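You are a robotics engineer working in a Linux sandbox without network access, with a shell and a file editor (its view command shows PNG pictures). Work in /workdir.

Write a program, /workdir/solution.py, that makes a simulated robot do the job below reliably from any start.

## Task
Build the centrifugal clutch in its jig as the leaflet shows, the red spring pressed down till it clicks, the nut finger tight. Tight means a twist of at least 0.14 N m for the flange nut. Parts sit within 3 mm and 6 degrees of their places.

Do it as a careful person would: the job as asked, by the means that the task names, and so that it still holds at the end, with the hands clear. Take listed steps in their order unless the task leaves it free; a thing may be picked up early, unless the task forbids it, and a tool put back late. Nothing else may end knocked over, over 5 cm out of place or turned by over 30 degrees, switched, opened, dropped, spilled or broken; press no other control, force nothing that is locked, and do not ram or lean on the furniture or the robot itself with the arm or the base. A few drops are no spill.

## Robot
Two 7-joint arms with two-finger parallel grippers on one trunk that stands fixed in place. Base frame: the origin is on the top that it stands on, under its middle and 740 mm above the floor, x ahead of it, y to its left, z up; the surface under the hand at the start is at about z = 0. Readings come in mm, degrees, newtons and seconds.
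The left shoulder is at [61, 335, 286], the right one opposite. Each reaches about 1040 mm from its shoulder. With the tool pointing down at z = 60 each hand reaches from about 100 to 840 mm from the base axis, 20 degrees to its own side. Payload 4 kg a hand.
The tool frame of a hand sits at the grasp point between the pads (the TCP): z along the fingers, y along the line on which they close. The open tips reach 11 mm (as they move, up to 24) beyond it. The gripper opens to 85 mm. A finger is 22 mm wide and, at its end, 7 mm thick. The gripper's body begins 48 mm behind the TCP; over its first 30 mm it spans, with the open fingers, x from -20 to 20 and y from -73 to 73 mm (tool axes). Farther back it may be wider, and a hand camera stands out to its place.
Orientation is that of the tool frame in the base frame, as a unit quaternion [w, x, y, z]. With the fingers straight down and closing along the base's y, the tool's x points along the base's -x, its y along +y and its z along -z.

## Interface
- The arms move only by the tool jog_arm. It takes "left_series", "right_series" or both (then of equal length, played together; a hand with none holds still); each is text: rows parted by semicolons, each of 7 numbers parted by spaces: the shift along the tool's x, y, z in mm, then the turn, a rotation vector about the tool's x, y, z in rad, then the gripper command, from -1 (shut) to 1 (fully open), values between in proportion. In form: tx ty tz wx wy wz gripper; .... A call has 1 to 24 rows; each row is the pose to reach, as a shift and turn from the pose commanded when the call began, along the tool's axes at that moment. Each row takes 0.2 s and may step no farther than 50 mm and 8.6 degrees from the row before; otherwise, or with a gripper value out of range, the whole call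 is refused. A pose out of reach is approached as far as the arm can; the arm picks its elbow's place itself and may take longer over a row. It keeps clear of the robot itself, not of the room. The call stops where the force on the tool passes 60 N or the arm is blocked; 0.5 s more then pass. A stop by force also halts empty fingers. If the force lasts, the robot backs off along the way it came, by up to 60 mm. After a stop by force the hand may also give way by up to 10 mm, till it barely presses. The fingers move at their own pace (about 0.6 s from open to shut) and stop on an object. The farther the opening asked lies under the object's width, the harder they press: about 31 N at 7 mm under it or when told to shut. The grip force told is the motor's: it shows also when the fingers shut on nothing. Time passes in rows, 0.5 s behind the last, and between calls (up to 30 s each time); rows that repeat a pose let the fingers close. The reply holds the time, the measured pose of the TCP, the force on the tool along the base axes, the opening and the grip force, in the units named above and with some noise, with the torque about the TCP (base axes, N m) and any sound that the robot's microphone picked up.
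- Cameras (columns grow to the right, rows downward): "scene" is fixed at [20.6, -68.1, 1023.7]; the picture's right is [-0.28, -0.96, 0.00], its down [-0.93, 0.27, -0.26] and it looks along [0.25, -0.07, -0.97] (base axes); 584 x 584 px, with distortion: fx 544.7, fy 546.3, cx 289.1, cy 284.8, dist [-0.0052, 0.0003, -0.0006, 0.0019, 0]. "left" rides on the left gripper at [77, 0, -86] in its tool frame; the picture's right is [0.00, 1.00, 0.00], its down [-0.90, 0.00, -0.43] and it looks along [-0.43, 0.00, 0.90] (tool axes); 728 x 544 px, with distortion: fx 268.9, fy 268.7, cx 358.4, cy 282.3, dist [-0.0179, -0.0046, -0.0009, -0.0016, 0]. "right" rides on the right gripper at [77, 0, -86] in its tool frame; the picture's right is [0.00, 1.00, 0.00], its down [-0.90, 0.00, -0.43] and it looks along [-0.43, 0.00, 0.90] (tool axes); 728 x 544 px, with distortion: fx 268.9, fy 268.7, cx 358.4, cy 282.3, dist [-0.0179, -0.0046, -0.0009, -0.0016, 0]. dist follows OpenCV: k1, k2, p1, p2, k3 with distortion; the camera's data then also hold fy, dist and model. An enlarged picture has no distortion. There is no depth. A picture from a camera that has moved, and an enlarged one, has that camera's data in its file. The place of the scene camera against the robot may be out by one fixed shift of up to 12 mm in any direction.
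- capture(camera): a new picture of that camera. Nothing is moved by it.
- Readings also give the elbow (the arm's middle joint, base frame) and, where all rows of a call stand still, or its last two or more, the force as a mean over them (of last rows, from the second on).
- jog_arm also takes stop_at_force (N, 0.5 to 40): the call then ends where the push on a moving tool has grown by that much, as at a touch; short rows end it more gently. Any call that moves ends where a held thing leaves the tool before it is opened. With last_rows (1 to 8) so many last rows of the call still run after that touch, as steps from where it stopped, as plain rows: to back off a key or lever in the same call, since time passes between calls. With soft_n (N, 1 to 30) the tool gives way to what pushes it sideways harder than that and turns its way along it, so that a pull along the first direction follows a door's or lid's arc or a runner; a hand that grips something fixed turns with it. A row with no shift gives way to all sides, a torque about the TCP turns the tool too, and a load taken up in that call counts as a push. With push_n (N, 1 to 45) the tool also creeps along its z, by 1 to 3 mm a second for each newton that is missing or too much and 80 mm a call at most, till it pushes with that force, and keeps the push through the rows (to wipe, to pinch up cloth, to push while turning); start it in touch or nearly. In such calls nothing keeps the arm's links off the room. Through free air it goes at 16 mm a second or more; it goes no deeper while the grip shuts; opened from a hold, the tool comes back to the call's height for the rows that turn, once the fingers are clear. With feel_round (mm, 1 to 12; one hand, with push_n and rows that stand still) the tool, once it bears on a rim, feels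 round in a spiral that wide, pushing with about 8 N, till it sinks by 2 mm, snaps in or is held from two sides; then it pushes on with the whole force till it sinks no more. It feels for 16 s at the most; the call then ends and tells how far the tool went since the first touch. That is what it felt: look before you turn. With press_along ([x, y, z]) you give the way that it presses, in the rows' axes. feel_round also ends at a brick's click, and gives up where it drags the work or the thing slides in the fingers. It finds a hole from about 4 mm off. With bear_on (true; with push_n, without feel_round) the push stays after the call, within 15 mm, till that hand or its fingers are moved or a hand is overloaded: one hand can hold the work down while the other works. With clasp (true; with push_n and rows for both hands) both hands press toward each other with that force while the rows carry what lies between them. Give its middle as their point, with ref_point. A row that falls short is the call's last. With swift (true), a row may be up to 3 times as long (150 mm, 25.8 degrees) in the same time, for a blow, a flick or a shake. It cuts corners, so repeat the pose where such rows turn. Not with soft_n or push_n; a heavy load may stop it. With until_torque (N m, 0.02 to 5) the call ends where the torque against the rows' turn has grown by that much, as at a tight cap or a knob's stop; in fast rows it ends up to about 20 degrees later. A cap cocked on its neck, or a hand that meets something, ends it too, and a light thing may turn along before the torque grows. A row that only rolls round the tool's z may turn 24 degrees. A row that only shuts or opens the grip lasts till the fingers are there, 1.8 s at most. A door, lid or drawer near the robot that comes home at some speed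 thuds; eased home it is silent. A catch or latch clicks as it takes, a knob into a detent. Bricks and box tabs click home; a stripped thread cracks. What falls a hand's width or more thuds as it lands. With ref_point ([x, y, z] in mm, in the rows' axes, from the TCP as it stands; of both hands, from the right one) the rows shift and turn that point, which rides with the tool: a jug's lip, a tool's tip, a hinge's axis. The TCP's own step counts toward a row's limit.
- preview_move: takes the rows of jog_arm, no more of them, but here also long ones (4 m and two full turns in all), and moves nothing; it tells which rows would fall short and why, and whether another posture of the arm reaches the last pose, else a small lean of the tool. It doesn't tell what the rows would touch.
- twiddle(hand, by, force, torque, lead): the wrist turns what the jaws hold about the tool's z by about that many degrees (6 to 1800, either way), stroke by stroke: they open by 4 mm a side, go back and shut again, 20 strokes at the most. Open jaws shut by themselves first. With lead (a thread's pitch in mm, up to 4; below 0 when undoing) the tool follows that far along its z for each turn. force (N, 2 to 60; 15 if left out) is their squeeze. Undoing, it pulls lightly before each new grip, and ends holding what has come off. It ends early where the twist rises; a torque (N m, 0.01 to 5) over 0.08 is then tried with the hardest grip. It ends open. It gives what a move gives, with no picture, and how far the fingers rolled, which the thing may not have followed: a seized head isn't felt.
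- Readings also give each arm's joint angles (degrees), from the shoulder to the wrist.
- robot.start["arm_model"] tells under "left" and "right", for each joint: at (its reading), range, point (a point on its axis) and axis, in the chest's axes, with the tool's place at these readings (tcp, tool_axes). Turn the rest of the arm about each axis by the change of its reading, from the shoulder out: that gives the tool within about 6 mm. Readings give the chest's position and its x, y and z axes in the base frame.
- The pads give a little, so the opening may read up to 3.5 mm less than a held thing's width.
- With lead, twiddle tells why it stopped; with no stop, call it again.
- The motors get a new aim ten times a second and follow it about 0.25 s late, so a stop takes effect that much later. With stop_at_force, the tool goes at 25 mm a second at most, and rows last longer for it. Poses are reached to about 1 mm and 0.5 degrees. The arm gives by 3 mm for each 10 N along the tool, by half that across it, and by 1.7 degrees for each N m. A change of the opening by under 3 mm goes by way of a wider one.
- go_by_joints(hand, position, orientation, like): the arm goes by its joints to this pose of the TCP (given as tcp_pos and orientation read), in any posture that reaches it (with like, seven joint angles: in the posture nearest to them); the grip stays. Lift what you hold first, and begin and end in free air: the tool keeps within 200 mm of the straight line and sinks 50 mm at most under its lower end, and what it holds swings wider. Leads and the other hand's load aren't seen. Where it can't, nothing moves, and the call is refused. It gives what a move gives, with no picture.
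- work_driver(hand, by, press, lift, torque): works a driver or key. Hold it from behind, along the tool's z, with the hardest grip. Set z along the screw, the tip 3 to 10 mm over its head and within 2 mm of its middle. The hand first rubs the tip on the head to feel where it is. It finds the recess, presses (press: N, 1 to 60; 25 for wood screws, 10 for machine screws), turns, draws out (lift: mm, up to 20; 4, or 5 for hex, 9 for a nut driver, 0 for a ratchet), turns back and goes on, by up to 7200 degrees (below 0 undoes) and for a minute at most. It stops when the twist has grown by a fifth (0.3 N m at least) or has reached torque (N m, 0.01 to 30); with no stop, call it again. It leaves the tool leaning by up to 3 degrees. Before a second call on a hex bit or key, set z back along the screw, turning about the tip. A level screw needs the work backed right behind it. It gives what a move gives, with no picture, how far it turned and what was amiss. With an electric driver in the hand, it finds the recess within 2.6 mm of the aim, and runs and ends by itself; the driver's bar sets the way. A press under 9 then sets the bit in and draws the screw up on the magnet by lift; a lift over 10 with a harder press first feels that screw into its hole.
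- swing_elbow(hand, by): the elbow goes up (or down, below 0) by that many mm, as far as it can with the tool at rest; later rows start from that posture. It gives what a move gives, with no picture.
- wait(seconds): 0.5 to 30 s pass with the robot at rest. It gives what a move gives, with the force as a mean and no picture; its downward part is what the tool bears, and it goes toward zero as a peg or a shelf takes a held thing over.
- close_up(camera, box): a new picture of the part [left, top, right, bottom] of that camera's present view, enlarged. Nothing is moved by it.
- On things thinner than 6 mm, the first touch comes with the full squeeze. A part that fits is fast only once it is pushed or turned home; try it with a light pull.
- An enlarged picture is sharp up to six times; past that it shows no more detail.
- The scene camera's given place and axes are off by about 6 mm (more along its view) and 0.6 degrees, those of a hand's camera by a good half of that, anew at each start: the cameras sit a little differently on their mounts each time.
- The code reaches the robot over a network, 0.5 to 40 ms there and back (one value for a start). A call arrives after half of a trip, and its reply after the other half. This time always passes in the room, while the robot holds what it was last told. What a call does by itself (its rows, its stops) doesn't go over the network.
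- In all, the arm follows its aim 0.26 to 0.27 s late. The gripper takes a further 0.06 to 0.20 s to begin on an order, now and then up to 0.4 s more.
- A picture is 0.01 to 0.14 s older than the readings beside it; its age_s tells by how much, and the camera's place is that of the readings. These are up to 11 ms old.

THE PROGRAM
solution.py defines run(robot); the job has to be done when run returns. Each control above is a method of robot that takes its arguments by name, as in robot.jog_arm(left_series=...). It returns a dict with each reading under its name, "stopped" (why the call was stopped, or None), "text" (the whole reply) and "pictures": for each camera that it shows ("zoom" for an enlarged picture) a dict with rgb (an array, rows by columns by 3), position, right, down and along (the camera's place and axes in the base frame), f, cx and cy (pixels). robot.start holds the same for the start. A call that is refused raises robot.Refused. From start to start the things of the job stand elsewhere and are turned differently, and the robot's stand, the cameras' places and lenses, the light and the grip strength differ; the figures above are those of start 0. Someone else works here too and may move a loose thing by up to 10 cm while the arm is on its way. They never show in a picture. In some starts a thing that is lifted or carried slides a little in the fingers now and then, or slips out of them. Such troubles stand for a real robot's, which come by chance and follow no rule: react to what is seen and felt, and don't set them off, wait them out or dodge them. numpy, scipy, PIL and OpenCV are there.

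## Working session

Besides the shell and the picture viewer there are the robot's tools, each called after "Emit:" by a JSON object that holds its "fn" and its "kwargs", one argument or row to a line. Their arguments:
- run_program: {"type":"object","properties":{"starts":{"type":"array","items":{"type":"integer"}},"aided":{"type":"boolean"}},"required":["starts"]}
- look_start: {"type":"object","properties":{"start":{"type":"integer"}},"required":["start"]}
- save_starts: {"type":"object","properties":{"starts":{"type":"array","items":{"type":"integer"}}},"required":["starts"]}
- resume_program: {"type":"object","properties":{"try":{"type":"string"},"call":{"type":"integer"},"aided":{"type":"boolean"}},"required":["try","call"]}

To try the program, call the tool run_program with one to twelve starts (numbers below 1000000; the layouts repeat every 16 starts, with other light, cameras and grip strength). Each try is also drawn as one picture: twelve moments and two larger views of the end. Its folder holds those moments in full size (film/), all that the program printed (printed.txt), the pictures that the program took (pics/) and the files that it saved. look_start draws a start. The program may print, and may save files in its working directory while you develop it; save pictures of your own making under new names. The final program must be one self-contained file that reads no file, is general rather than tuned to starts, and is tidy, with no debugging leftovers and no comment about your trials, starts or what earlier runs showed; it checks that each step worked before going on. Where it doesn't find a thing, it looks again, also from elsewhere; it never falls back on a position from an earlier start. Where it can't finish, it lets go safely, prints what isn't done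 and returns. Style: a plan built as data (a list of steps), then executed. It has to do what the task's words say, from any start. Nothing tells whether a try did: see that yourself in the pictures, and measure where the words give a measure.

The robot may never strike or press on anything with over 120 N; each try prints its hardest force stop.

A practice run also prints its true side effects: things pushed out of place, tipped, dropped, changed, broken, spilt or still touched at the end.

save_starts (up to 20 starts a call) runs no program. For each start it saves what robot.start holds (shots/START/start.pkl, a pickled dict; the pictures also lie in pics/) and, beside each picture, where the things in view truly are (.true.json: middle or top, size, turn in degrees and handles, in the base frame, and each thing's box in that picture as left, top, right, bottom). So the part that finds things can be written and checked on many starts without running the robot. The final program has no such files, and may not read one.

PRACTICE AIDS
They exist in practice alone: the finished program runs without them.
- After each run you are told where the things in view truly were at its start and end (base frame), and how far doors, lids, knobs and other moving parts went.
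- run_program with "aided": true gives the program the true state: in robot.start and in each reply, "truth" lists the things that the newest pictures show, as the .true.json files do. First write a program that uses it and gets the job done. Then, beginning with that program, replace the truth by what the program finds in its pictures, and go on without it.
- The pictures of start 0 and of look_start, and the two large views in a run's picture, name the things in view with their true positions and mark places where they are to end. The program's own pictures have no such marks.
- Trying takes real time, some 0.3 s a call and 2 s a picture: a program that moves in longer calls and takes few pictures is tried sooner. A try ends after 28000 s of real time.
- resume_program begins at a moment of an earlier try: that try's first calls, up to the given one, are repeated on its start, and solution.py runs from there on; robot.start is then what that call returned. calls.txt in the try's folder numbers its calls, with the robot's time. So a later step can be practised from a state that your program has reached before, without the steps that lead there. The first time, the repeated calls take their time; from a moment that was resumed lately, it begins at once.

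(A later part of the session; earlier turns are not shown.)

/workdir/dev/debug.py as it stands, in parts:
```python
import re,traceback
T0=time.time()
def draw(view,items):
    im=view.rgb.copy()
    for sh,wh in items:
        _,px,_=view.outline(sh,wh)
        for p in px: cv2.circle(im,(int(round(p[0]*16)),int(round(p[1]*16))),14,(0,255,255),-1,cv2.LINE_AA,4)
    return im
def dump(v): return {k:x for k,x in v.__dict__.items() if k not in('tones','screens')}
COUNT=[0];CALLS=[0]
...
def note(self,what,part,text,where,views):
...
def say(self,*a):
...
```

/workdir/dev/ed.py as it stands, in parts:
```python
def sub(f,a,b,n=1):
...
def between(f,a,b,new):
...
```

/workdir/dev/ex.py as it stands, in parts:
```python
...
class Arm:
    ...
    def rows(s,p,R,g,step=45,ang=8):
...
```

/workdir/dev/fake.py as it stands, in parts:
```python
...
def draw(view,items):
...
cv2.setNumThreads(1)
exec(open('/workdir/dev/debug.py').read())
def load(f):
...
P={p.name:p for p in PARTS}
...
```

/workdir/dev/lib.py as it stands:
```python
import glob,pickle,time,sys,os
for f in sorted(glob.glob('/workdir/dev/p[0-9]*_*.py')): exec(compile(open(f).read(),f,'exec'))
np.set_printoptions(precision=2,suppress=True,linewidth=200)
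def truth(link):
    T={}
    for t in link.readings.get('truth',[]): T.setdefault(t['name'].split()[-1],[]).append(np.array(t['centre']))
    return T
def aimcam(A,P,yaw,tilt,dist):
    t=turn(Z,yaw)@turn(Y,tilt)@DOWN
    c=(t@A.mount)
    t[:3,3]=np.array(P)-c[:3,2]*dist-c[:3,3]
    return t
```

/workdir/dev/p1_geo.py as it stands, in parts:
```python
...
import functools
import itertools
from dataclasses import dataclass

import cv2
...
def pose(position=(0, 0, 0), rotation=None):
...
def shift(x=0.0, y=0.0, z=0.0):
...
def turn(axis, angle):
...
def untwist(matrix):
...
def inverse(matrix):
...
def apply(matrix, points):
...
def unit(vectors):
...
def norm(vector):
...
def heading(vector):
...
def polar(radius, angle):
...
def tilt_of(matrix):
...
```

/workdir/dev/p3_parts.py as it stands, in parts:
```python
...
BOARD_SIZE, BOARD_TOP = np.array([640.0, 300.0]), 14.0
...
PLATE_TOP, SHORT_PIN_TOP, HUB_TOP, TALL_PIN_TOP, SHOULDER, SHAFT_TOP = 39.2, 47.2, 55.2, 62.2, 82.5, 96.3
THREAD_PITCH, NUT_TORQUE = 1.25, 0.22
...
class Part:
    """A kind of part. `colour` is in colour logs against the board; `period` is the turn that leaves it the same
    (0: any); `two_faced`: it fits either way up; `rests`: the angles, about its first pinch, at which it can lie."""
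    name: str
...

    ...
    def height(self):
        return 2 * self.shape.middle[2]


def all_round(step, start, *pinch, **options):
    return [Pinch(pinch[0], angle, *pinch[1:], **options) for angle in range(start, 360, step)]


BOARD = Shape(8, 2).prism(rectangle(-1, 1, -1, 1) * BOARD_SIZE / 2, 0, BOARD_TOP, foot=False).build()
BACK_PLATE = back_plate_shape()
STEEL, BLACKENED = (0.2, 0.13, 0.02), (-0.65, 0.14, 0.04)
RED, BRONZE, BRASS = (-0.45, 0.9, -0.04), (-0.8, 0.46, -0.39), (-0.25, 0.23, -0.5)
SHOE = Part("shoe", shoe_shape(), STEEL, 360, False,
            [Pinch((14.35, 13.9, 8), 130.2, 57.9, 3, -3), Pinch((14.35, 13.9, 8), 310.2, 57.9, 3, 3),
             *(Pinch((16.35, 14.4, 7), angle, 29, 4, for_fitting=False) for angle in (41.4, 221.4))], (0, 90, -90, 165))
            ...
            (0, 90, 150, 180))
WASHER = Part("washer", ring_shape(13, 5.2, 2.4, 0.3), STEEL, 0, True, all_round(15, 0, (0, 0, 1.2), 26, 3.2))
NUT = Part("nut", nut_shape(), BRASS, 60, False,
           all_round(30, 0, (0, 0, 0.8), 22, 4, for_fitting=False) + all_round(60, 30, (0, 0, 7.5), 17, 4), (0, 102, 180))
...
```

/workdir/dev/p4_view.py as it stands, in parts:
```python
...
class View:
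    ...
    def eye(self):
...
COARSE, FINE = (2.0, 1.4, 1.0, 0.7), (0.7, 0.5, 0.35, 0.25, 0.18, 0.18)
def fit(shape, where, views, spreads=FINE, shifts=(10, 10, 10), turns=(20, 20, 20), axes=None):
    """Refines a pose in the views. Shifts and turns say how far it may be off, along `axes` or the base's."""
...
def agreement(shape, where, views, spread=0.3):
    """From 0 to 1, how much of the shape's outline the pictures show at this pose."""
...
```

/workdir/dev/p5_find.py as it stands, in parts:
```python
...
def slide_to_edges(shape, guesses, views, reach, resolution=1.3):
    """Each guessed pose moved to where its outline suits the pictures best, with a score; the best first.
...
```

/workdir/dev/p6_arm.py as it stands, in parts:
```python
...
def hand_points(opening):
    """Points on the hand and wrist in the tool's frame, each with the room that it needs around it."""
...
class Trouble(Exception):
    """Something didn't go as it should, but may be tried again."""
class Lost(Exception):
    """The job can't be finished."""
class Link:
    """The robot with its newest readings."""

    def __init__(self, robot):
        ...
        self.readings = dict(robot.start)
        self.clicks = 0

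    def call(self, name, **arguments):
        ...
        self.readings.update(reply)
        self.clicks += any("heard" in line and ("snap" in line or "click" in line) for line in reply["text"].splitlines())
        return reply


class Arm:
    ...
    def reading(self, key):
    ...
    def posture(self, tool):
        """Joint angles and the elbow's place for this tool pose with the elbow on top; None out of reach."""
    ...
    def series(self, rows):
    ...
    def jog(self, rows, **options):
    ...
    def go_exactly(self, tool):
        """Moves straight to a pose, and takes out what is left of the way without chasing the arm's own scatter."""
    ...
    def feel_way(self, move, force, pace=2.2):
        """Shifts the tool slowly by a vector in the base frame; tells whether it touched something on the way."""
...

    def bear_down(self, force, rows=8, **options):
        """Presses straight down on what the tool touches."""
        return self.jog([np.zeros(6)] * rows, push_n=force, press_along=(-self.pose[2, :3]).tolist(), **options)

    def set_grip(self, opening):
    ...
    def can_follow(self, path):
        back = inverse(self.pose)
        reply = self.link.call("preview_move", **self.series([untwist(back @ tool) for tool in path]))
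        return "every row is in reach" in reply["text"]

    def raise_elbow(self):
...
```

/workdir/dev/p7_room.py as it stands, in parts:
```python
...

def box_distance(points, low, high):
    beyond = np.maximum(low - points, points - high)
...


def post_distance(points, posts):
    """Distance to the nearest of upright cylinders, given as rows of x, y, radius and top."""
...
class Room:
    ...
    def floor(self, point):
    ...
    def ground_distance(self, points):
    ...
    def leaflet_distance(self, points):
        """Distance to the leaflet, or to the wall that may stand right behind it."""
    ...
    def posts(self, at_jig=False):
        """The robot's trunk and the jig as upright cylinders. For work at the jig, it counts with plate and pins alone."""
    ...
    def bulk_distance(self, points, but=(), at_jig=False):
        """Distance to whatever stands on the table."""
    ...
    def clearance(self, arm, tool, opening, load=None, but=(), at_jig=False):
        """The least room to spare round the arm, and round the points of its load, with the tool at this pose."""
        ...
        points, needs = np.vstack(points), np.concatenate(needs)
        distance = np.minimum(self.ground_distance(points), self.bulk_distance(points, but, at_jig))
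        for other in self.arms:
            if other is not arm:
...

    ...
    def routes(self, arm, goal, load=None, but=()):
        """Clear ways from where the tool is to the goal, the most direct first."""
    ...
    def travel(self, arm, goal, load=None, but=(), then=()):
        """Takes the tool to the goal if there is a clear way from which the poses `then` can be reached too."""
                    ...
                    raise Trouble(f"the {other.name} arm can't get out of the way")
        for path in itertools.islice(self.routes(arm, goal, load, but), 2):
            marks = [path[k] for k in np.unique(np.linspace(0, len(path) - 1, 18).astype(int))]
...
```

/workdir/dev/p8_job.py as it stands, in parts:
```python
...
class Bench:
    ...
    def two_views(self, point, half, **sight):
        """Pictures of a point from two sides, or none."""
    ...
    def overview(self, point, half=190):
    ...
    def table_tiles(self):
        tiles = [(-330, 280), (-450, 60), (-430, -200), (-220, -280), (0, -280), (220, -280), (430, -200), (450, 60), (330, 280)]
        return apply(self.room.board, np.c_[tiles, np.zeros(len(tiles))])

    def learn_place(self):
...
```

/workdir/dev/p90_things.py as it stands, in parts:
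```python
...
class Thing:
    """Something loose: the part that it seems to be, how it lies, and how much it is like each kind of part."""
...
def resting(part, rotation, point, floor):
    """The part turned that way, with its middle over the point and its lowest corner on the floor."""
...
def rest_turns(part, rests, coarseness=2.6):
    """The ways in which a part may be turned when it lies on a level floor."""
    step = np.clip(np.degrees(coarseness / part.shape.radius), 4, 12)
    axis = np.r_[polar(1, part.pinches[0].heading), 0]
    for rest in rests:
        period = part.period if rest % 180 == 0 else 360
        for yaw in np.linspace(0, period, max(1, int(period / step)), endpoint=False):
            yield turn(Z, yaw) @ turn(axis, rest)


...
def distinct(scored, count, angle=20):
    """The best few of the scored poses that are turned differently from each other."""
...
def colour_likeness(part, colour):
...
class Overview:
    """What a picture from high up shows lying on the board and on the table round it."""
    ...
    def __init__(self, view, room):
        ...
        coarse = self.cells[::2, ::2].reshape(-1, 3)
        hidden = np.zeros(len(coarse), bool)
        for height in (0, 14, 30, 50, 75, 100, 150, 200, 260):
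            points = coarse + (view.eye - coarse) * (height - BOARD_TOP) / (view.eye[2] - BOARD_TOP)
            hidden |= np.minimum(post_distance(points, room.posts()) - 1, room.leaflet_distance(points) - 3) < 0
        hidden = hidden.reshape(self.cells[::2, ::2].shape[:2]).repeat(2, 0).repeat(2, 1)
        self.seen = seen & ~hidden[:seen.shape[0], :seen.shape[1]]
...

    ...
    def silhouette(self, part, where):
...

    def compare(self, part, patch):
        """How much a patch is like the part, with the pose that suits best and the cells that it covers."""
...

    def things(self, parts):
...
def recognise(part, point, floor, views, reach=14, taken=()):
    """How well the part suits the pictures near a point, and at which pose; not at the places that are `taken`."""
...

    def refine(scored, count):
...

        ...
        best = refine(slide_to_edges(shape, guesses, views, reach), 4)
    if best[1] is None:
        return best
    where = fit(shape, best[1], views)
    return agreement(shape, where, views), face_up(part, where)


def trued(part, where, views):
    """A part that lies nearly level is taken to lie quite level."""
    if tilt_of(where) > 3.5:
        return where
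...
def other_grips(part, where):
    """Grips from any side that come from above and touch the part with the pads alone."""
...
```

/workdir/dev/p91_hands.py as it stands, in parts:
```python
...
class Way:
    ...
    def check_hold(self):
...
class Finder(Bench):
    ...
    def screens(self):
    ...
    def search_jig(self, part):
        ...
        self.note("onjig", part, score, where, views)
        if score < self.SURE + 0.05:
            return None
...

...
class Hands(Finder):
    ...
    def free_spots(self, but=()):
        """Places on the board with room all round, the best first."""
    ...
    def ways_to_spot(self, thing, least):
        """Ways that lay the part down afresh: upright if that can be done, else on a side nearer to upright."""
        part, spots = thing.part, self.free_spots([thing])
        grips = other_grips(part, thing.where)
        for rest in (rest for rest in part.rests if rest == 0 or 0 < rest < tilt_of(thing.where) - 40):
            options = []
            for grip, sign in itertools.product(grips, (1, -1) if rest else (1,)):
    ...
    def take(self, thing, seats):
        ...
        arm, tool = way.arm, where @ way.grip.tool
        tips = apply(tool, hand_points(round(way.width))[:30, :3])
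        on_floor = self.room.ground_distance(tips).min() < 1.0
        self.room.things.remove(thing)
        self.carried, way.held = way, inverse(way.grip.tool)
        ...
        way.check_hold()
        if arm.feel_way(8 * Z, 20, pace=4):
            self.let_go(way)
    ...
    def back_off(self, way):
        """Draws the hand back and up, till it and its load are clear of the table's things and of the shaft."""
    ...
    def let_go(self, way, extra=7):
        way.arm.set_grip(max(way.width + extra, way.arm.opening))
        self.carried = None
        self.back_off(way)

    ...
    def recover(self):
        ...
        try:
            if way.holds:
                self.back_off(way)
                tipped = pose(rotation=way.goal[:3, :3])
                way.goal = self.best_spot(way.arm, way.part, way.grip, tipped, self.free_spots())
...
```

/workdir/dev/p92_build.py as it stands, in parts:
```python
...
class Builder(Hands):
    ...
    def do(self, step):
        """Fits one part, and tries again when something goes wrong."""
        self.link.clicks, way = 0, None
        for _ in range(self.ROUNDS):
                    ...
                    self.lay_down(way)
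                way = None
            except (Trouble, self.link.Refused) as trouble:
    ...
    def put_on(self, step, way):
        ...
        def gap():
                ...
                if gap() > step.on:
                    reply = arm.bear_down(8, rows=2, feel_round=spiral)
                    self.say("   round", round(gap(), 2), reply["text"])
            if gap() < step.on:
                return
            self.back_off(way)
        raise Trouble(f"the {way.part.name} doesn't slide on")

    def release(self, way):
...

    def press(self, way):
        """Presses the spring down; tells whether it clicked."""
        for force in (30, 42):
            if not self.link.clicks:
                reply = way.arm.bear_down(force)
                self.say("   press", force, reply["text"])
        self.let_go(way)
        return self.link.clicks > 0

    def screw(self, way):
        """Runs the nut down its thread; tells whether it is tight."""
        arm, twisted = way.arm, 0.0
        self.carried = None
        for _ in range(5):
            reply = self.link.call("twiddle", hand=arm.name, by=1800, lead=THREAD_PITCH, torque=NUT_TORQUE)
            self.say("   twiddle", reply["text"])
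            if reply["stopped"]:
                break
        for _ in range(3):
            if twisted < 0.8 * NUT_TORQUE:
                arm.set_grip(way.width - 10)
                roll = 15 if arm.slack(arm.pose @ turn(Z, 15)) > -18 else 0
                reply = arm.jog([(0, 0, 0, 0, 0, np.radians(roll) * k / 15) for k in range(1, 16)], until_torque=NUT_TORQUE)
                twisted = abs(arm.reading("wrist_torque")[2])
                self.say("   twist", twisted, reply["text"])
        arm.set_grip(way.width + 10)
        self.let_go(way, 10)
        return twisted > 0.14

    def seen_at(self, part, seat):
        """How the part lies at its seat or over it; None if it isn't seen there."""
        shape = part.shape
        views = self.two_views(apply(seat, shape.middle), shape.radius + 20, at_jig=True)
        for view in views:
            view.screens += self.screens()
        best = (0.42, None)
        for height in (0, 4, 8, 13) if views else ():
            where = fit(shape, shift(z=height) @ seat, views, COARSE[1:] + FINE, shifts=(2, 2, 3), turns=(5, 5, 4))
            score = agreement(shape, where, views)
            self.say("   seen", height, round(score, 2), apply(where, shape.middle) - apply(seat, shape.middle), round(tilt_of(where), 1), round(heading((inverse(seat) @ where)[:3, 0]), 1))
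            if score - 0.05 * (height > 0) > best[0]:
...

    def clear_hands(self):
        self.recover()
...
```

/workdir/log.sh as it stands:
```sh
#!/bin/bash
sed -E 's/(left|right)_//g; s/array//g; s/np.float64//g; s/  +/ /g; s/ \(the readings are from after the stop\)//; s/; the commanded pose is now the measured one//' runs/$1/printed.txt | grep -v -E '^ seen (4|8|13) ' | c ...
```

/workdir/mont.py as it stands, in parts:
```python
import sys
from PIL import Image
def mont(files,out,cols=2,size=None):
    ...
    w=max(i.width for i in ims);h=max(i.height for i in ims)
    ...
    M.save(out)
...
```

```bash
cd /workdir && cat > /tmp/d.py <<'EOF'
exec(open('/workdir/dev/fake.py').read())
ims=[]
for f in ['012_start12/n018*pkl','012_start12/n020*pkl','012_start12/n022*pkl']:
    b,D=load(f);views=D['views'];part=SHOE;shape=part.shape;point=np.array([163,-131,15.])
    guesses=[resting(part,r,point,0) for r in rest_turns(part,part.rests)]
    sc=slide_to_edges(shape,guesses,views,14)
    print(f,[(round(s,2),apply(w,shape.middle).round(1),round(tilt_of(w))) for s,w in sc[:5]])
    for w in distinct(sc,4):
        w0=resting(part,pose(rotation=w[:3,:3]),apply(w,shape.middle),0)
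        a=fit(shape,w,views,COARSE+FINE);c=fit(shape,w0,views,COARSE+FINE,shifts=(10,10,.3),turns=(1,1,20));c2=fit(shape,c,views)
        print([(round(agreement(shape,k,views),2),apply(k,shape.middle).round(1),k[2,:3].round(2)) for k in (a,c,c2)])
        if len(ims)<4: ims+= [np.hstack([draw(v,[(shape,c2)])[100:450,250:480] for v in views])]
cv2.imwrite('/tmp/o.png',np.hstack(ims)[...,::-1])
EOF
python3 /tmp/d.py
```

```text
012_start12/n018*pkl [(np.float64(0.61), array([ 169.2, -129.5,   16. ]), 90), (np.float64(0.57), array([ 163. , -131. ,   15.4]), 90), (np.float64(0.56), array([ 169.7, -131.1,   15.6]), 90), (np.float64(0.54), array([ 169.5, -130.3,   14. ]), 90), (np.float64(0.45), array([ 162.6, -131. ,   20.6]), 90)]
[(0.61, array([ 169.4, -130.3,   18.3]), array([0.75, 0.66, 0.05])), (0.64, array([ 169. , -130.9,   13.9]), array([0.76, 0.65, 0.  ])), (0.65, array([ 168.9, -131.2,   16.5]), array([0.82, 0.58, 0.01]))]
[(0.77, array([ 163. , -130.3,   14.8]), array([-0.71, -0.7 ,  0.  ])), (0.72, array([ 162.9, -131.4,   15.5]), array([-0.77, -0.64,  0.  ])), (0.77, array([ 163. , -130.3,   14.8]), array([-0.71, -0.7 ,  0.  ]))]
[(0.63, array([ 169. , -130.4,   14.9]), array([-0.78, -0.62, -0.01])), (0.63, array([ 169. , -130.5,   15.2]), array([-0.78, -0.63, -0.01])), (0.63, array([ 169. , -130.4,   14.9]), array([-0.78, -0.62, -0.01]))]
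[(0.63, array([ 162.9, -130. ,   20.3]), array([0.84, 0.54, 0.01])), (0.65, array([ 162.9, -131.5,   13.8]), array([0.77, 0.64, 0.  ])), (0.66, array([ 162.8, -131.5,   15.1]), array([0.74, 0.67, 0.01]))]
012_start12/n020*pkl [(np.float64(0.58), array([ 169.1, -129.5,   17.6]), 90), (np.float64(0.52), array([ 168.9, -131. ,   17.2]), 90), (np.float64(0.51), array([ 169.7, -131.1,   17.2]), 90), (np.float64(0.5), array([ 173.4, -132.2,   13.5]), 90), (np.float64(0.46), array([ 162.5, -131.7,   22. ]), 90)]
[(0.58, array([ 169.3, -130.3,   19. ]), array([0.74, 0.67, 0.05])), (0.57, array([ 168.9, -130.8,   14. ]), array([0.76, 0.65, 0.01])), (0.59, array([ 169.1, -131.2,   17.3]), array([0.81, 0.58, 0.03]))]
[(0.58, array([ 169. , -130.5,   15.6]), array([-0.78, -0.62, -0.  ])), (0.58, array([ 169. , -130.5,   15.6]), array([-0.78, -0.63, -0.  ])), (0.58, array([ 169. , -130.5,   15.6]), array([-0.78, -0.62, -0.  ]))]
[(0.37, array([ 173.6, -135.8,    1.3]), array([ 0.98,  0.19, -0.05])), (0.39, array([ 173.8, -129.5,   13.8]), array([ 0.76,  0.65, -0.05])), (0.39, array([ 173.4, -130.5,   18.8]), array([ 0.69,  0.72, -0.05]))]
[(0.22, array([ 167.7, -130.7,   15.5]), array([-0.69, -0.69,  0.22])), (0.23, array([ 170.3, -131.7,   15.5]), array([-0.76, -0.65,  0.  ])), (0.37, array([ 170.2, -131.2,   16. ]), array([-0.73, -0.68, -0.09]))]
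012_start12/n022*pkl [(np.float64(0.61), array([ 169. , -130.3,   17.7]), 90), (np.float64(0.56), array([ 170.1, -131.2,   15.8]), 90), (np.float64(0.54), array([ 169.2, -131.8,   17.2]), 90), (np.float64(0.47), array([ 162.8, -131.8,   20.4]), 90), (np.float64(0.42), array([ 170.1, -132. ,   20.8]), 90)]
[(0.63, array([ 169.2, -130.4,   18.2]), array([0.75, 0.66, 0.04])), (0.65, array([ 169.1, -129.3,   14. ]), array([0.75, 0.66, 0.  ])), (0.63, array([ 169.1, -130.4,   18.1]), array([0.75, 0.66, 0.03]))]
[(0.64, array([ 169. , -130.5,   14.8]), array([-0.79, -0.62, -0.01])), (0.64, array([ 168.9, -130.6,   15.2]), array([-0.78, -0.63, -0.01])), (0.64, array([ 169. , -130.5,   14.8]), array([-0.79, -0.62, -0.01]))]
[(0.66, array([ 162.9, -129.7,   19.1]), array([0.84, 0.54, 0.  ])), (0.68, array([ 162.8, -131.6,   13.9]), array([0.76, 0.65, 0.01])), (0.7, array([ 162.7, -131.8,   16.2]), array([0.7 , 0.71, 0.01]))]
[(0.23, array([ 167.8, -130.7,   14.5]), array([-0.68, -0.69,  0.23])), (0.22, array([ 170.1, -132. ,   15.4]), array([-0.76, -0.65, -0.03])), (0.39, array([ 170.6, -131.3,   15.6]), array([-0.72, -0.68, -0.09]))]
```

View /tmp/o.png

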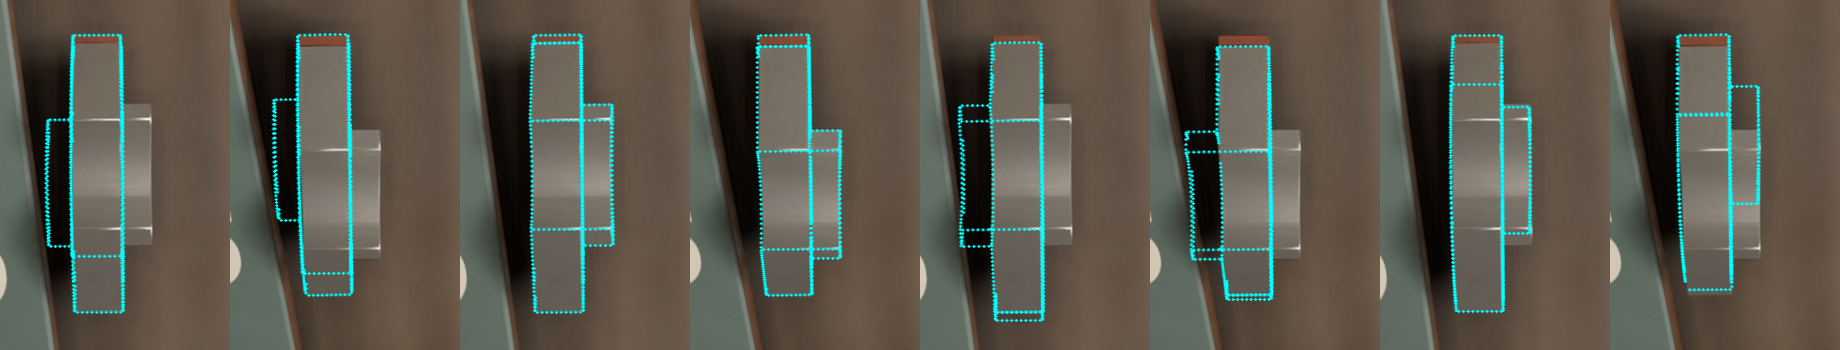

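View /workdir/runs/012_start8/n059_survey.jpg

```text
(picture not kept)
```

```bash
cd /workdir && cat /tmp/a.py; cat dev/lib.py; ./log.sh 012_start4 200 | grep -E -B3 -A3 "blocked|out of the way" | head -40
```

```text
exec(open('/workdir/dev/fake.py').read())
ims=[]
for s in map(int,sys.argv[1:]):
    D=survey(s);b=Builder(FakeRobot(s));r=b.room;r.board=D['board'];r.jig=D['jig']
    V=[D['views'][k] for k in(0,1,3,4)]
    t=[t for t in true_things(s) if 'leaflet' in t['name']][0]
    r.leaflet=pose((*t['centre'][:2],0))@turn(Z,t['yaw'])@shift(y=-96.5)
    b.wanted=PARTS;t0=time.time();b.survey(V)
    T=[t for t in true_things(s) if t['name'].split()[-1] not in('plate','board','leaflet')]
    print('==',s,round(time.time()-t0,1),'s')
    out=[];used=set()
    for th in r.things:
        d=[norm(th.middle[:2]-t['centre'][:2]) for t in T];k=int(np.argmin(d))
        n=T[k]['name'].split()[-1] if d[k]<20 else '-'
        if n!='-': used.add(k)
        L=sorted(th.likeness.items(),key=lambda x:-x[1])
        out.append(f"{n}({d[k]:.0f})" +('' if n==th.part.name else '!!')+' '+','.join(f'{p.name[:4]} {v:.2f}' for p,v in L[:2]))
    print('; '.join(out));print('missed',[(t['name'],t['centre']) for k,t in enumerate(T) if k not in used])
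    im=np.zeros((320,660,3),np.uint8);m=(apply(inverse(r.board),np.c_[r.marks,np.zeros(len(r.marks))])[:,:2]+(330,160)).astype(int);im[m[:,1],m[:,0]]=255;ims.append(cv2.dilate(im,disc(3)))
mont(ims,f'/tmp/m{sys.argv[1]}.png',2)
import glob,pickle,time,sys,os
for f in sorted(glob.glob('/workdir/dev/p[0-9]*_*.py')): exec(compile(open(f).read(),f,'exec'))
np.set_printoptions(precision=2,suppress=True,linewidth=200)
def truth(link):
    T={}
    for t in link.readings.get('truth',[]): T.setdefault(t['name'].split()[-1],[]).append(np.array(t['centre']))
    return T
def aimcam(A,P,yaw,tilt,dist):
    t=turn(Z,yaw)@turn(Y,tilt)@DOWN
    c=(t@A.mount)
    t[:3,3]=np.array(P)-c[:3,2]*dist-c[:3,3]
    return t
 67 c680 t2915 onjig nut 0.35639126520399134 at [485.9 4.3 46.1] tilt 97.0
 68 c698 t2957 survey 6: 
 69 c704 t2981 onjig nut 0.37699201360623663 at [408.1 51.7 0. ] tilt 79.6
 !! jog_arm stopped in row 18 (left hand): the arm was blocked (upper arm on something outside) c706
flange nut: the left arm was stopped on its way: stopped in row 18 (left hand): the arm was blocked (upper arm on something outside).
 70 c724 t3024 survey 6: 
 71 c730 t3040 inspect nut {'nut': 0.29} at [676.4 53.2 52.5] tilt 92.2
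 72 c736 t3061 onjig nut 0.5768595743775025 at [450.1 -9.2 22.1] tilt 84.2
--
 77 c773 t3177 survey 6: 
 78 c779 t3194 inspect nut {'nut': 0.28} at [669.9 102.9 25.7] tilt 89.4
 79 c785 t3215 onjig nut 0.3618892878128437 at [486.5 8.8 42.5] tilt 83.4
 !! jog_arm stopped in row 17 (left hand): the arm was blocked (upper arm on something outside) c787
flange nut: the left arm was stopped on its way: stopped in row 17 (left hand): the arm was blocked (upper arm on something outside).
 80 c805 t3258 survey 6: 
 81 c811 t3277 inspect nut {'nut': 0.28} at [685.5 51.8 77.5] tilt 90.8
 82 c817 t3297 onjig nut 0.6316619006859829 at [436.3 -9.2 22.6] tilt 84.2
--
 87 c853 t3385 survey 6: 
 88 c859 t3396 inspect nut {'nut': 0.23} at [667.5 110.6 34. ] tilt 94.2
 89 c865 t3413 onjig nut 0.36046851939173663 at [411.1 40.4 13.3] tilt 78.4
 !! jog_arm stopped in row 17 (left hand): the arm was blocked (upper arm on something outside) c867
flange nut: the left arm was stopped on its way: stopped in row 17 (left hand): the arm was blocked (upper arm on something outside).
 90 c885 t3455 survey 6: 
 91 c891 t3474 onjig nut 0.5919624587780101 at [436.2 2.5 33.2] tilt 96.4
flange nut: neither hand can get at the nut.
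--
 96 c931 t3575 survey 1: nut 1.00 [436 2 33]
 97 c937 t3590 inspect nut {'nut': 0.27} at [687.3 103. 40.2] tilt 88.9
 98 c943 t3607 onjig nut 0.3131624352225417 at [473. 51.8 22.9] tilt 108.7
 !! jog_arm stopped in row 15 (left hand): the arm was blocked (upper arm on something outside) c948
flange nut: the left arm was stopped on its way: stopped in row 15 (left hand): the arm was blocked (upper arm on something outside).
 99 c955 t3633 survey 1: nut 1.00 [436 2 33]
100 c973 t3667 survey 6: nut 1.00 [436 2 33]
101 c979 t3684 survey 1: nut 1.00 [436 2 33]
102 c985 t3701 onjig nut 0.32726236289097493 at [473.4 52.6 20.4] tilt 112.8
 !! jog_arm stopped in row 13 (left hand): the arm was blocked (upper arm on something outside) c990
flange nut: the left arm was stopped on its way: stopped in row 13 (left hand): the arm was blocked (upper arm on something outside).
Stopped, as the flange nut doesn't go on. Not done: flange nut.
 !! jog_arm stopped in row 3 (left hand): the arm was blocked c992
```

View /workdir/runs/012_start4/film.png

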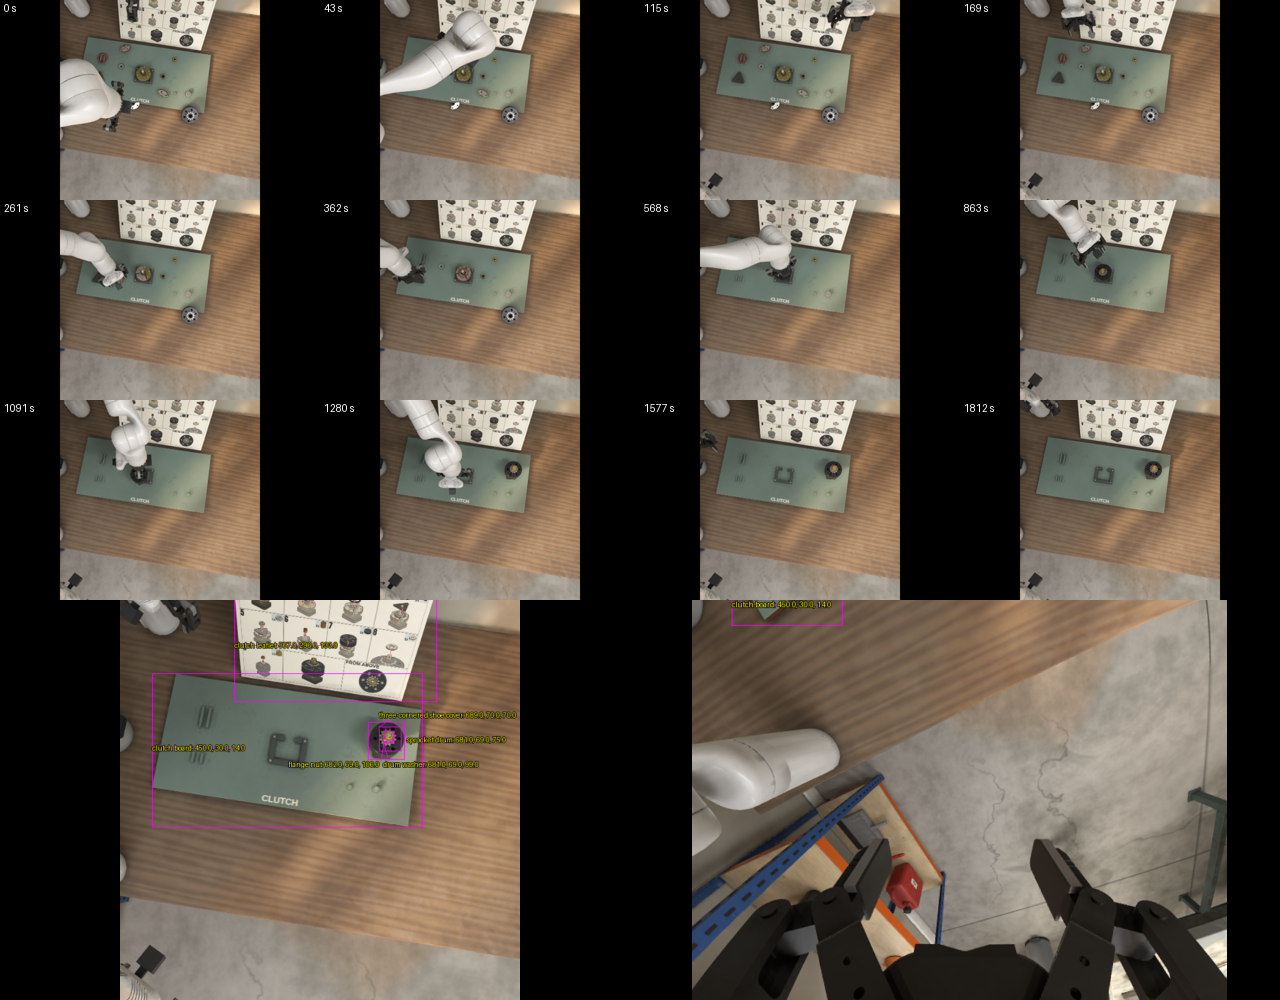

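```bash
cd /workdir && cat > /tmp/e.py <<'EOF'
exec(open('/workdir/dev/fake.py').read())
b,D=load('012_start4/n069*pkl');r=b.room
print(r.leaflet,[a.home[:3,3] for a in b.arms],[a.pose[:3,3] for a in b.arms],b.table_tiles())
arm=b.arms[0];print(arm.reading('joint angles'),arm.reading('elbow'))
def trav(arm,tool,*a,**k):
    for path in r.routes(arm,tool):
        for t in path: print(t[:3,3],arm.posture(t)[1],arm.posture(t)[0].round(),round(r.clearance(arm,t,85)))
        sys.exit()
r.travel=trav
b.overview(b.table_tiles()[0])
EOF
python3 /tmp/e.py
```

```text
[[  1.     0.01  -0.   508.35]
 [ -0.01   1.     0.   200.06]
 [  0.    -0.     1.    -0.  ]
 [  0.     0.     0.     1.  ]] [array([359.9, 329.9, 345. ]), array([ 331.79, -456.89,  345.  ])] [array([451.9,  11.6, 181.7]), array([ 333.2, -457. ,  346.1])] [[ 119.87  310.86   -0.  ]
 [  -0.16   90.88   -0.  ]
 [  19.8  -169.12   -0.  ]
 [ 229.79 -249.15   -0.  ]
 [ 449.79 -249.18    0.  ]
 [ 669.79 -249.21    0.  ]
 [ 879.8  -169.24    0.  ]
 [ 899.84   90.76    0.  ]
 [ 779.87  310.77    0.  ]]
[51.3, 35.2, 17.9, 82.4, -7.9, 66.7, 45.6] [213.7, 141.5, 625.4]
[451.9   11.6  204.47] [235.48 178.79 637.17] [41. 33.  0. 80.  3. 70. 37.] 85
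[451.9   11.6  227.23] [230.07 183.45 641.77] [41. 32.  0. 77.  3. 73. 37.] 106
[451.9  11.6 250. ] [225.44 187.43 645.56] [41. 31.  0. 75.  3. 77. 37.] 128
[443.36  42.17 251.86] [216.58 207.23 656.65] [38. 28.  0. 80.  2. 76. 34.] 129
[432.7   71.77 253.72] [206.2  225.93 666.48] [35. 25.  0. 84.  1. 75. 31.] 129
[420.03 100.29 255.57] [194.34 243.45 675.14] [33. 22.  0. 88.  0. 74. 28.] 111
[405.42 127.6  257.43] [181.05 259.72 682.7 ] [30. 19.  0. 92. -0. 74. 25.] 95
[388.99 153.59 259.29] [166.36 274.65 689.22] [27. 17.  0. 96. -1. 74. 22.] 80
[370.84 178.16 261.15] [150.33 288.17 694.72] [ 25.  14.   0. 100.  -1.  74.  20.] 67
[351.09 201.21 263.01] [133.02 300.19 699.21] [ 22.  11.   0. 104.  -2.  74.  17.] 55
[329.85 222.64 264.86] [114.49 310.62 702.67] [ 19.   8.   0. 107.  -2.  75.  14.] 45
[307.25 242.38 266.72] [ 94.81 319.36 705.09] [ 17.   5.   0. 110.  -2.  76.  10.] 30
[283.43 260.36 268.58] [ 74.05 326.34 706.42] [ 14.   2.   0. 114.  -2.  77.   7.] 15
[258.51 276.49 270.44] [ 52.29 331.45 706.61] [ 11.  -1.   0. 117.  -2.  78.   4.] 9
[232.62 290.73 272.29] [ 29.63 334.6  705.56] [  9.  -4.   0. 119.  -2.  79.   1.] 20
[205.92 303.02 274.15] [  6.17 335.7  703.19] [  6.  -7.   0. 122.  -2.  81.  -2.] 20
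[178.53 313.32 276.01] [-17.96 334.67 699.38] [  4. -11.   0. 125.  -2.  83.  -5.] 22
```

```bash
cd /workdir && cat > /tmp/fix1.py <<'EOF'
exec(open('/workdir/dev/ed.py').read())
import os;os.chdir('/workdir/dev')
sub('p1_geo.py','import itertools\n','import itertools\nimport re\n')
sub('p3_parts.py','all_round(15, 0, (0, 0, 1.2), 26, 3.2))','all_round(15, 0, (0, 0, 1.2), 26, 3.2), (0, 90))')
# sounds
sub('p6_arm.py','''    """The robot with its newest readings."""''','''    """The robot with its newest readings. `latched`: the last catch to be heard snapped in, and didn't pop out."""''')
sub('p6_arm.py','self.clicks = 0','self.latched = False')
sub('p6_arm.py','''        self.clicks += any("heard" in line and ("snap" in line or "click" in line) for line in reply["text"].splitlines())
''','''        for sound in re.findall("snap|click|pop", " ".join(re.findall("heard.*", reply["text"]))):
            self.latched = sound != "pop"
''')
sub('p6_arm.py','''        back = inverse(self.pose)
        reply = self.link.call("preview_move", **self.series([untwist(back @ tool) for tool in path]))
        return "every row is in reach" in reply["text"]
''','''        back, rows = inverse(self.pose), [np.zeros(6)]
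        for tool in path:
            row = untwist(back @ tool)
            long_way = np.r_[row[:3], row[3:] - 2 * np.pi * unit(row[3:])]
            rows.append(min(row, long_way, key=lambda option: norm(option[3:] - rows[-1][3:])))
        return "every row is in reach" in self.link.call("preview_move", **self.series(rows[1:]))["text"]
''')
sub('p6_arm.py','''    def bear_down(self, force, rows=8, **options):
        """Presses straight down on what the tool touches."""
        return self.jog([np.zeros(6)] * rows, push_n=force, press_along=(-self.pose[2, :3]).tolist(), **options)
''','''    def feel_round(self, width):
        """Presses straight down on what the tool touches, and feels in a spiral for a way in."""
        return self.jog([np.zeros(6)] * 2, push_n=8, press_along=(-self.pose[2, :3]).tolist(), feel_round=width)
''')
# room
sub('p7_room.py','''        distance = np.minimum(self.ground_distance(points), self.bulk_distance(points, but, at_jig))
''','''        distance = np.minimum.reduce([self.ground_distance(points), self.bulk_distance(points, but, at_jig),
                                      points[:, 0] - REAR])
''')
sub('p7_room.py','''def box_distance(''','''REAR = -15.0  # No camera shows what is behind the trunk, so the arms stay ahead of this.


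def box_distance(''')
sub('p7_room.py','self.routes(arm, goal, load, but), 2)','self.routes(arm, goal, load, but), 3)')
sub('p8_job.py','''        return apply(self.room.board, np.c_[tiles, np.zeros(len(tiles))])
''','''        return np.maximum(apply(self.room.board, np.c_[tiles, np.zeros(len(tiles))]), (180, -np.inf, 0))
''')
# overview
sub('p90_things.py','''        hidden = np.zeros(len(coarse), bool)
        for height in (0, 14, 30, 50, 75, 100, 150, 200, 260):
            points = coarse + (view.eye - coarse) * (height - BOARD_TOP) / (view.eye[2] - BOARD_TOP)
            hidden |= np.minimum(post_distance(points, room.posts()) - 1, room.leaflet_distance(points) - 3) < 0
''','''        hidden = coarse[:, 0] < 30
        for height in (0, 14, 30, 50, 75, 100, 150, 200, 260):
            points = coarse + (view.eye - coarse) * (height - BOARD_TOP) / (view.eye[2] - BOARD_TOP)
            hidden |= post_distance(points, room.posts()) < (25 if height > 120 else 1)
            hidden |= room.leaflet_distance(points) < 3
''')
sub('p90_things.py','''    def compare(self, part, patch):''','''    def hue_suits(self, part, where):
        covered = self.silhouette(part, where)
        return self.colours is None or colour_likeness(part, np.median(self.colours[covered], 0)) > 0.25

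    def compare(self, part, patch):''')
sub('p90_things.py','''    if best[1] is None:
        return best
''','''    if best[1] is None:
        return best
    if tilt_of(best[1]) > 45:
        lying, middle = pose(rotation=best[1][:3, :3]), apply(best[1], shape.middle)
        mirrors = [resting(part, turn(Z, yaw) @ lying @ turn(part.hinge, flip), middle + (*aside, 0), floor)
                   for yaw in (0, 180) for flip in (0, 180) for aside in np.outer((-6, 0, 6), lying[:2, 2])]
        for where in mirrors:
            best = refine([(0, fit(shape, where, views, COARSE, shifts=(5, 5, 0.5), turns=(2, 2, 5)))], 1)
''')
sub('p90_things.py','''    axis = np.r_[polar(1, part.pinches[0].heading), 0]
''','')
sub('p90_things.py','turn(Z, yaw) @ turn(axis, rest)','turn(Z, yaw) @ turn(part.hinge, rest)')
sub('p3_parts.py','''        return 2 * self.shape.middle[2]
''','''        return 2 * self.shape.middle[2]

    @property
    def hinge(self):
        return np.r_[polar(1, self.pinches[0].heading), 0]

    @property
    def safe_tilt(self):
        """Let go at less than this tilt, it falls upright."""
        return heading((self.height, self.pinches[0].width)) - 20
''')
sub('p3_parts.py','the angles, about its first pinch, at which it can lie','the angles, about its hinge, at which it can lie')
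# hands
sub('p91_hands.py','if score < self.SURE + 0.05:','if score < self.SURE + 0.05 or not Overview(views[0], self.room).hue_suits(part, where):')
sub('p91_hands.py','''        """Ways that lay the part down afresh: upright if that can be done, else on a side nearer to upright."""
        part, spots = thing.part, self.free_spots([thing])
        grips = other_grips(part, thing.where)
        for rest in (rest for rest in part.rests if rest == 0 or 0 < rest < tilt_of(thing.where) - 40):
''','''        """Ways that lay the part down afresh: upright, or so that it falls upright, or on a side nearer to that."""
        part, spots = thing.part, self.free_spots([thing])
        grips = other_grips(part, thing.where)
        tilts = [tilt for tilt in (20, 40) if tilt < part.safe_tilt] + [rest for rest in part.rests if rest > 0]
        for rest in (0, *(tilt for tilt in tilts if tilt < tilt_of(thing.where) - 40)):
''')
sub('p91_hands.py','''        tips = apply(tool, hand_points(round(way.width))[:30, :3])
        on_floor = self.room.ground_distance(tips).min() < 1.0
''','''        on_floor = self.room.ground_distance(apply(where, [way.grip.pinch.point]))[0] < 3
''')
sub('p91_hands.py','arm.feel_way(8 * Z, 20, pace=4)','arm.feel_way(6 * Z, 6, pace=1.5)')
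sub('p91_hands.py','''        way.arm.set_grip(max(way.width + extra, way.arm.opening))
        self.carried = None
''','''        if self.carried:
            way.arm.set_grip(max(way.width + extra, way.arm.opening))
        self.carried = None
''')
# build
sub('p92_build.py','self.link.clicks, way = 0, None','way = None')
sub('p92_build.py','reply = arm.bear_down(8, rows=2, feel_round=spiral)\n                    self.say("   round", round(gap(), 2), reply["text"])','arm.feel_round(spiral)\n                    self.say("   round", round(gap(), 2))')
between('p92_build.py','    def press(self, way):','    def clear_hands(self):','''    def press(self, way):
        """Presses the spring down, harder each time; tells whether it has clicked home."""
        for force in (10, 22, 36):
            if not self.link.latched:
                way.arm.feel_way(-(1.5 + 0.3 * force) * Z, force, pace=1)
                self.say("   press", force, way.arm.pose[:3, 3])
        self.let_go(way)
        return self.link.latched

    def screw(self, way):
        """Runs the nut down its thread; tells whether it is tight, that is, has stood the twist twice."""
        stood = 0
        for _ in range(7):
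            reply = self.link.call("twiddle", hand=way.arm.name, by=1800, lead=THREAD_PITCH, torque=NUT_TORQUE)
            self.say("   twiddle", reply["text"])
            stood = stood + 1 if "rose to the torque" in reply["text"] else 0
            if stood == 2 or way.arm.opening < way.width - 5:
                break
        way.arm.set_grip(way.width + 16)
        self.let_go(way)
        return stood == 2

    def seen_at(self, part, seat, least):
        """How the part lies at its seat or over it; None if the pictures agree less than `least` with that."""
        shape = part.shape
        views = self.two_views(apply(seat, shape.middle), shape.radius + 20, at_jig=True)
        for view in views:
            view.screens += self.screens()
        best = (least, None)
        for height, yaw in itertools.product((0, 4, 8, 13), (0, 20, 40) if part is NUT else (0,)) if views else ():
            where = fit(shape, shift(z=height) @ seat @ turn(Z, yaw), views, COARSE[1:] + FINE, (2, 2, 3), (5, 5, 6))
            score = agreement(shape, where, views)
            self.say("   seen", height, round(score, 2), apply(where, shape.middle) - apply(seat, shape.middle), round(tilt_of(where), 1), round(heading((inverse(seat) @ where)[:3, 0]), 1))
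            if score - 0.05 * (height > 0) > best[0]:
                best = (score, where)
        self.note("seated", part, best[0], best[1], views)
        return best[1]

    def confirm(self, step, way, fast, felt_on):
        """Checks that the part is home and fast, and goes back to it if not. Tells whether the step is done."""
        part, seat = step.part, way.goal
        for last in (False, False, True):
            where = self.seen_at(part, seat, 0.42 if felt_on else 0.55)
            if where is None and not (felt_on and fast):
                return False
            where = seat if where is None else where
            off = apply(where, part.shape.middle) - apply(seat, part.shape.middle)
            rise = apply(where, part.shape.corners)[:, 2].max() - apply(seat, part.shape.corners)[:, 2].max()
            self.doubts = []
            if fast and max(norm(off), rise - 0.7) < (2.8 if last else 2.0):
                self.stack.append((part, inverse(self.room.jig) @ seat))
                return True
            if last or norm(off[:2]) > 4:
                break
            print(f"{step.name}: it isn't home yet.")
            self.come_back(way, shift(z=off[2]) @ seat)
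            fast = getattr(self, step.finish)(way)
        if part is NUT and norm(off) < 7:
            raise Lost("the nut is on its thread, but doesn't come down tight")
        self.room.things.append(Thing(part, where))
        return False

    def come_back(self, way, where):
        """Brings the fingers round the nut again, or their tips down on any other part."""
        arm, tool = way.arm, where @ way.grip.tool
        arm.grip = way.width + 10 if way.part is NUT else max(way.width - 7, 13.5)
        if not self.room.travel(arm, shift(z=max(BOARD_TOP + SHAFT_TOP + 38 - tool[2, 3], 30)) @ tool, then=[tool]):
            raise Trouble(f"there is no way back to the {way.part.name}")
        arm.go_exactly(shift(z=22) @ tool)
        arm.feel_way(-22 * Z, 5 if way.part is NUT else 10)

''')
# debug log to a file
sub('debug.py','T0=time.time()\n','''T0=time.time()
import builtins
def log(*a):
    with open('log.txt','a') as f: builtins.print(*a,file=f)
def print(*a,**k):
    if sys._getframe(1).f_code.co_name not in('note','note_survey','say','call') or 'FakeRobot' in globals(): builtins.print(*a,**k)
    if 'FakeRobot' not in globals(): log(*a)
''')
sub('debug.py',"    return r\nLink","    if name=='preview_move' and 'every row' not in r['text']: print('   !!',r['text'][:200],f'c{CALLS[0]}')\n    return r\nLink")
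EOF
cat dev/ed.py; python3 /tmp/fix1.py && sed -i 's#runs/$1/printed.txt#runs/$1/$(test -f runs/$1/log.txt \&\& echo log.txt || echo printed.txt)#' log.sh && cat log.sh && sed -n '/def press/,/def seen_at/p' dev/p92_build.py | head -5; grep -n "def clear_hands" -B3 -A3 dev/p92_build.py
```

```text
def sub(f,a,b,n=1):
    f='/workdir/dev/'+f
    s=open(f).read(); assert s.count(a)>=1,(f,a); assert n==0 or s.count(a)==n,(f,a,s.count(a)); open(f,'w').write(s.replace(a,b))
def between(f,a,b,new):
    f='/workdir/dev/'+f
    s=open(f).read(); i=s.index(a); j=s.index(b,i+1) if b else len(s); open(f,'w').write(s[:i]+new+s[j:])
#!/bin/bash
sed -E 's/(left|right)_//g; s/array//g; s/np.float64//g; s/  +/ /g; s/ \(the readings are from after the stop\)//; s/; the commanded pose is now the measured one//' runs/$1/$(test -f runs/$1/log.txt && echo log.txt || echo printed.txt) | grep -v -E '^ seen (4|8|13) ' | cut -c1-${2:-170}
    def press(self, way):
        """Presses the spring down, harder each time; tells whether it has clicked home."""
        for force in (10, 22, 36):
            if not self.link.latched:
                way.arm.feel_way(-(1.5 + 0.3 * force) * Z, force, pace=1)
163-        arm.go_exactly(shift(z=22) @ tool)
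164-        arm.feel_way(-22 * Z, 5 if way.part is NUT else 10)
165-
166:    def clear_hands(self):
167-        self.recover()
168-        for arm in self.arms:
169-            arm.grip = OPEN
```

```bash
cd /workdir && cat > /tmp/fix2.py <<'EOF'
exec(open('/workdir/dev/ed.py').read())
sub('p92_build.py','''        stood = 0
        for _ in range(7):''','''        self.carried, stood = None, 0
        for _ in range(7):''')
sub('p92_build.py','''        way.arm.set_grip(way.width + 16)
        self.let_go(way)
''','''        way.arm.set_grip(way.width + 16)
        self.back_off(way)
''')
sub('p91_hands.py','''        if arm.feel_way(6 * Z, 6, pace=1.5):
            self.let_go(way)
            raise Trouble(f"the {way.part.name} doesn't come up")
        self.back_off(way)
        way.check_hold()
        self.doubts, self.failed_grasps = [], []
        return way
''','''        self.lift(way)
        self.doubts, self.failed_grasps = [], []
        return way

    def lift(self, way):
        """Lifts a held part, but lets go of one that is stuck."""
        if way.arm.feel_way(7 * Z, 6, pace=1.5):
            self.let_go(way)
            raise Trouble(f"the {way.part.name} doesn't come up")
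        self.back_off(way)
        way.check_hold()
''')
sub('p91_hands.py','''            if way.holds:
                self.back_off(way)
''','''            if way.holds:
                self.lift(way)
''')
sub('p92_build.py','''                return
            self.back_off(way)
''','''                return
            self.lift(way)
''')
EOF
python3 /tmp/fix2.py; cat > /tmp/d.py <<'EOF'
exec(open('/workdir/dev/fake.py').read())
for f in ['012_start12/n018*pkl','012_start12/n020*pkl','012_start12/n022*pkl','012_start8/n063*pkl','012_start8/n057*pkl']:
    b,D=load(f);views=D['views'];part=P[D['part']];point=apply(D['where'],part.shape.middle);t=time.time()
    s,w=recognise(part,point,b.room.floor(point),views);print(f,round(s,2),apply(w,part.shape.middle),w[2,:3],time.time()-t)
EOF
python3 /tmp/d.py; ./log.sh 012_start15 150 | grep -A14 "== washer"
```

```text
012_start12/n018*pkl 0.77 [ 162.98 -130.33   14.78] [-0.71 -0.7   0.  ] 14.194554090499878
012_start12/n020*pkl 0.68 [ 163.   -130.36   15.47] [-0.71 -0.7  -0.  ] 15.5724458694458
012_start12/n022*pkl 0.8 [ 162.94 -130.43   14.65] [-0.71 -0.7   0.  ] 12.747528791427612
012_start8/n063*pkl 0.68 [321.16  70.68  23.27] [ 0.    0.98 -0.22] 4.452178478240967
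012_start8/n057*pkl 0.73 [ 201.91 -399.83    6.01] [-0.01 -0.01 -1.  ] 6.005849123001099
== washer c397
 39 c403 t1386 inspect washer {'washer': 0.8} at [ 260.2 -380. 24.8] tilt 0.3
 40 c406 t1405 before washer right jig=False open=40 (-157.816482504721, ([-3.78, 9.26, 0. ])) 0.79 at [ 260.2 -379.7 24.6] tilt 0.2
 descent False 0.74 False [-0.1, -0.9, 0.2] [ 0.45 0.23 -0.74] c408
 closed 23.9 26 40.3 [-0.4, -0.4, -1.0] c409
 in hand [0.81 0.82] across 0.2 tipped 1.1 spin -2.8 slid False [0.15 0.14 0.01] [-0.3 0.18 0.66] 23.9 c414
 41 c414 t1423 held washer at [351.8 -29.7 39. ] tilt 0.4
 42 c424 t1441 inspect washer {'washer': 0.78} at [348.4 -29.8 15.1] tilt 0.9
 43 c427 t1445 before washer right jig=True open=40 (-108.18897471770886, ([ 0., -0., 0.])) 0.80 at [348.5 -29.7 15.1] tilt 0.1
 descent True -1.18 True [-0.3, 0.0, 1.2] [ 0.8 -0.12 1.18] c431
 closed 24.4 26 39.9 [-1.2, 0.5, 5.3] c432
 !! jog_arm stopped in row 8 (right hand): the held thing left the tool c436
washer: the right arm was stopped on its way: stopped in row 8 (right hand): the held thing left the tool.
 seen 0 0.44 [0.85 3.67 3.11] 19.1 -0.5 c444
 44 c444 t1478 seated washer 0.4445019621445557 at [ 320.8 -146.9 102. ] tilt 19.1
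```

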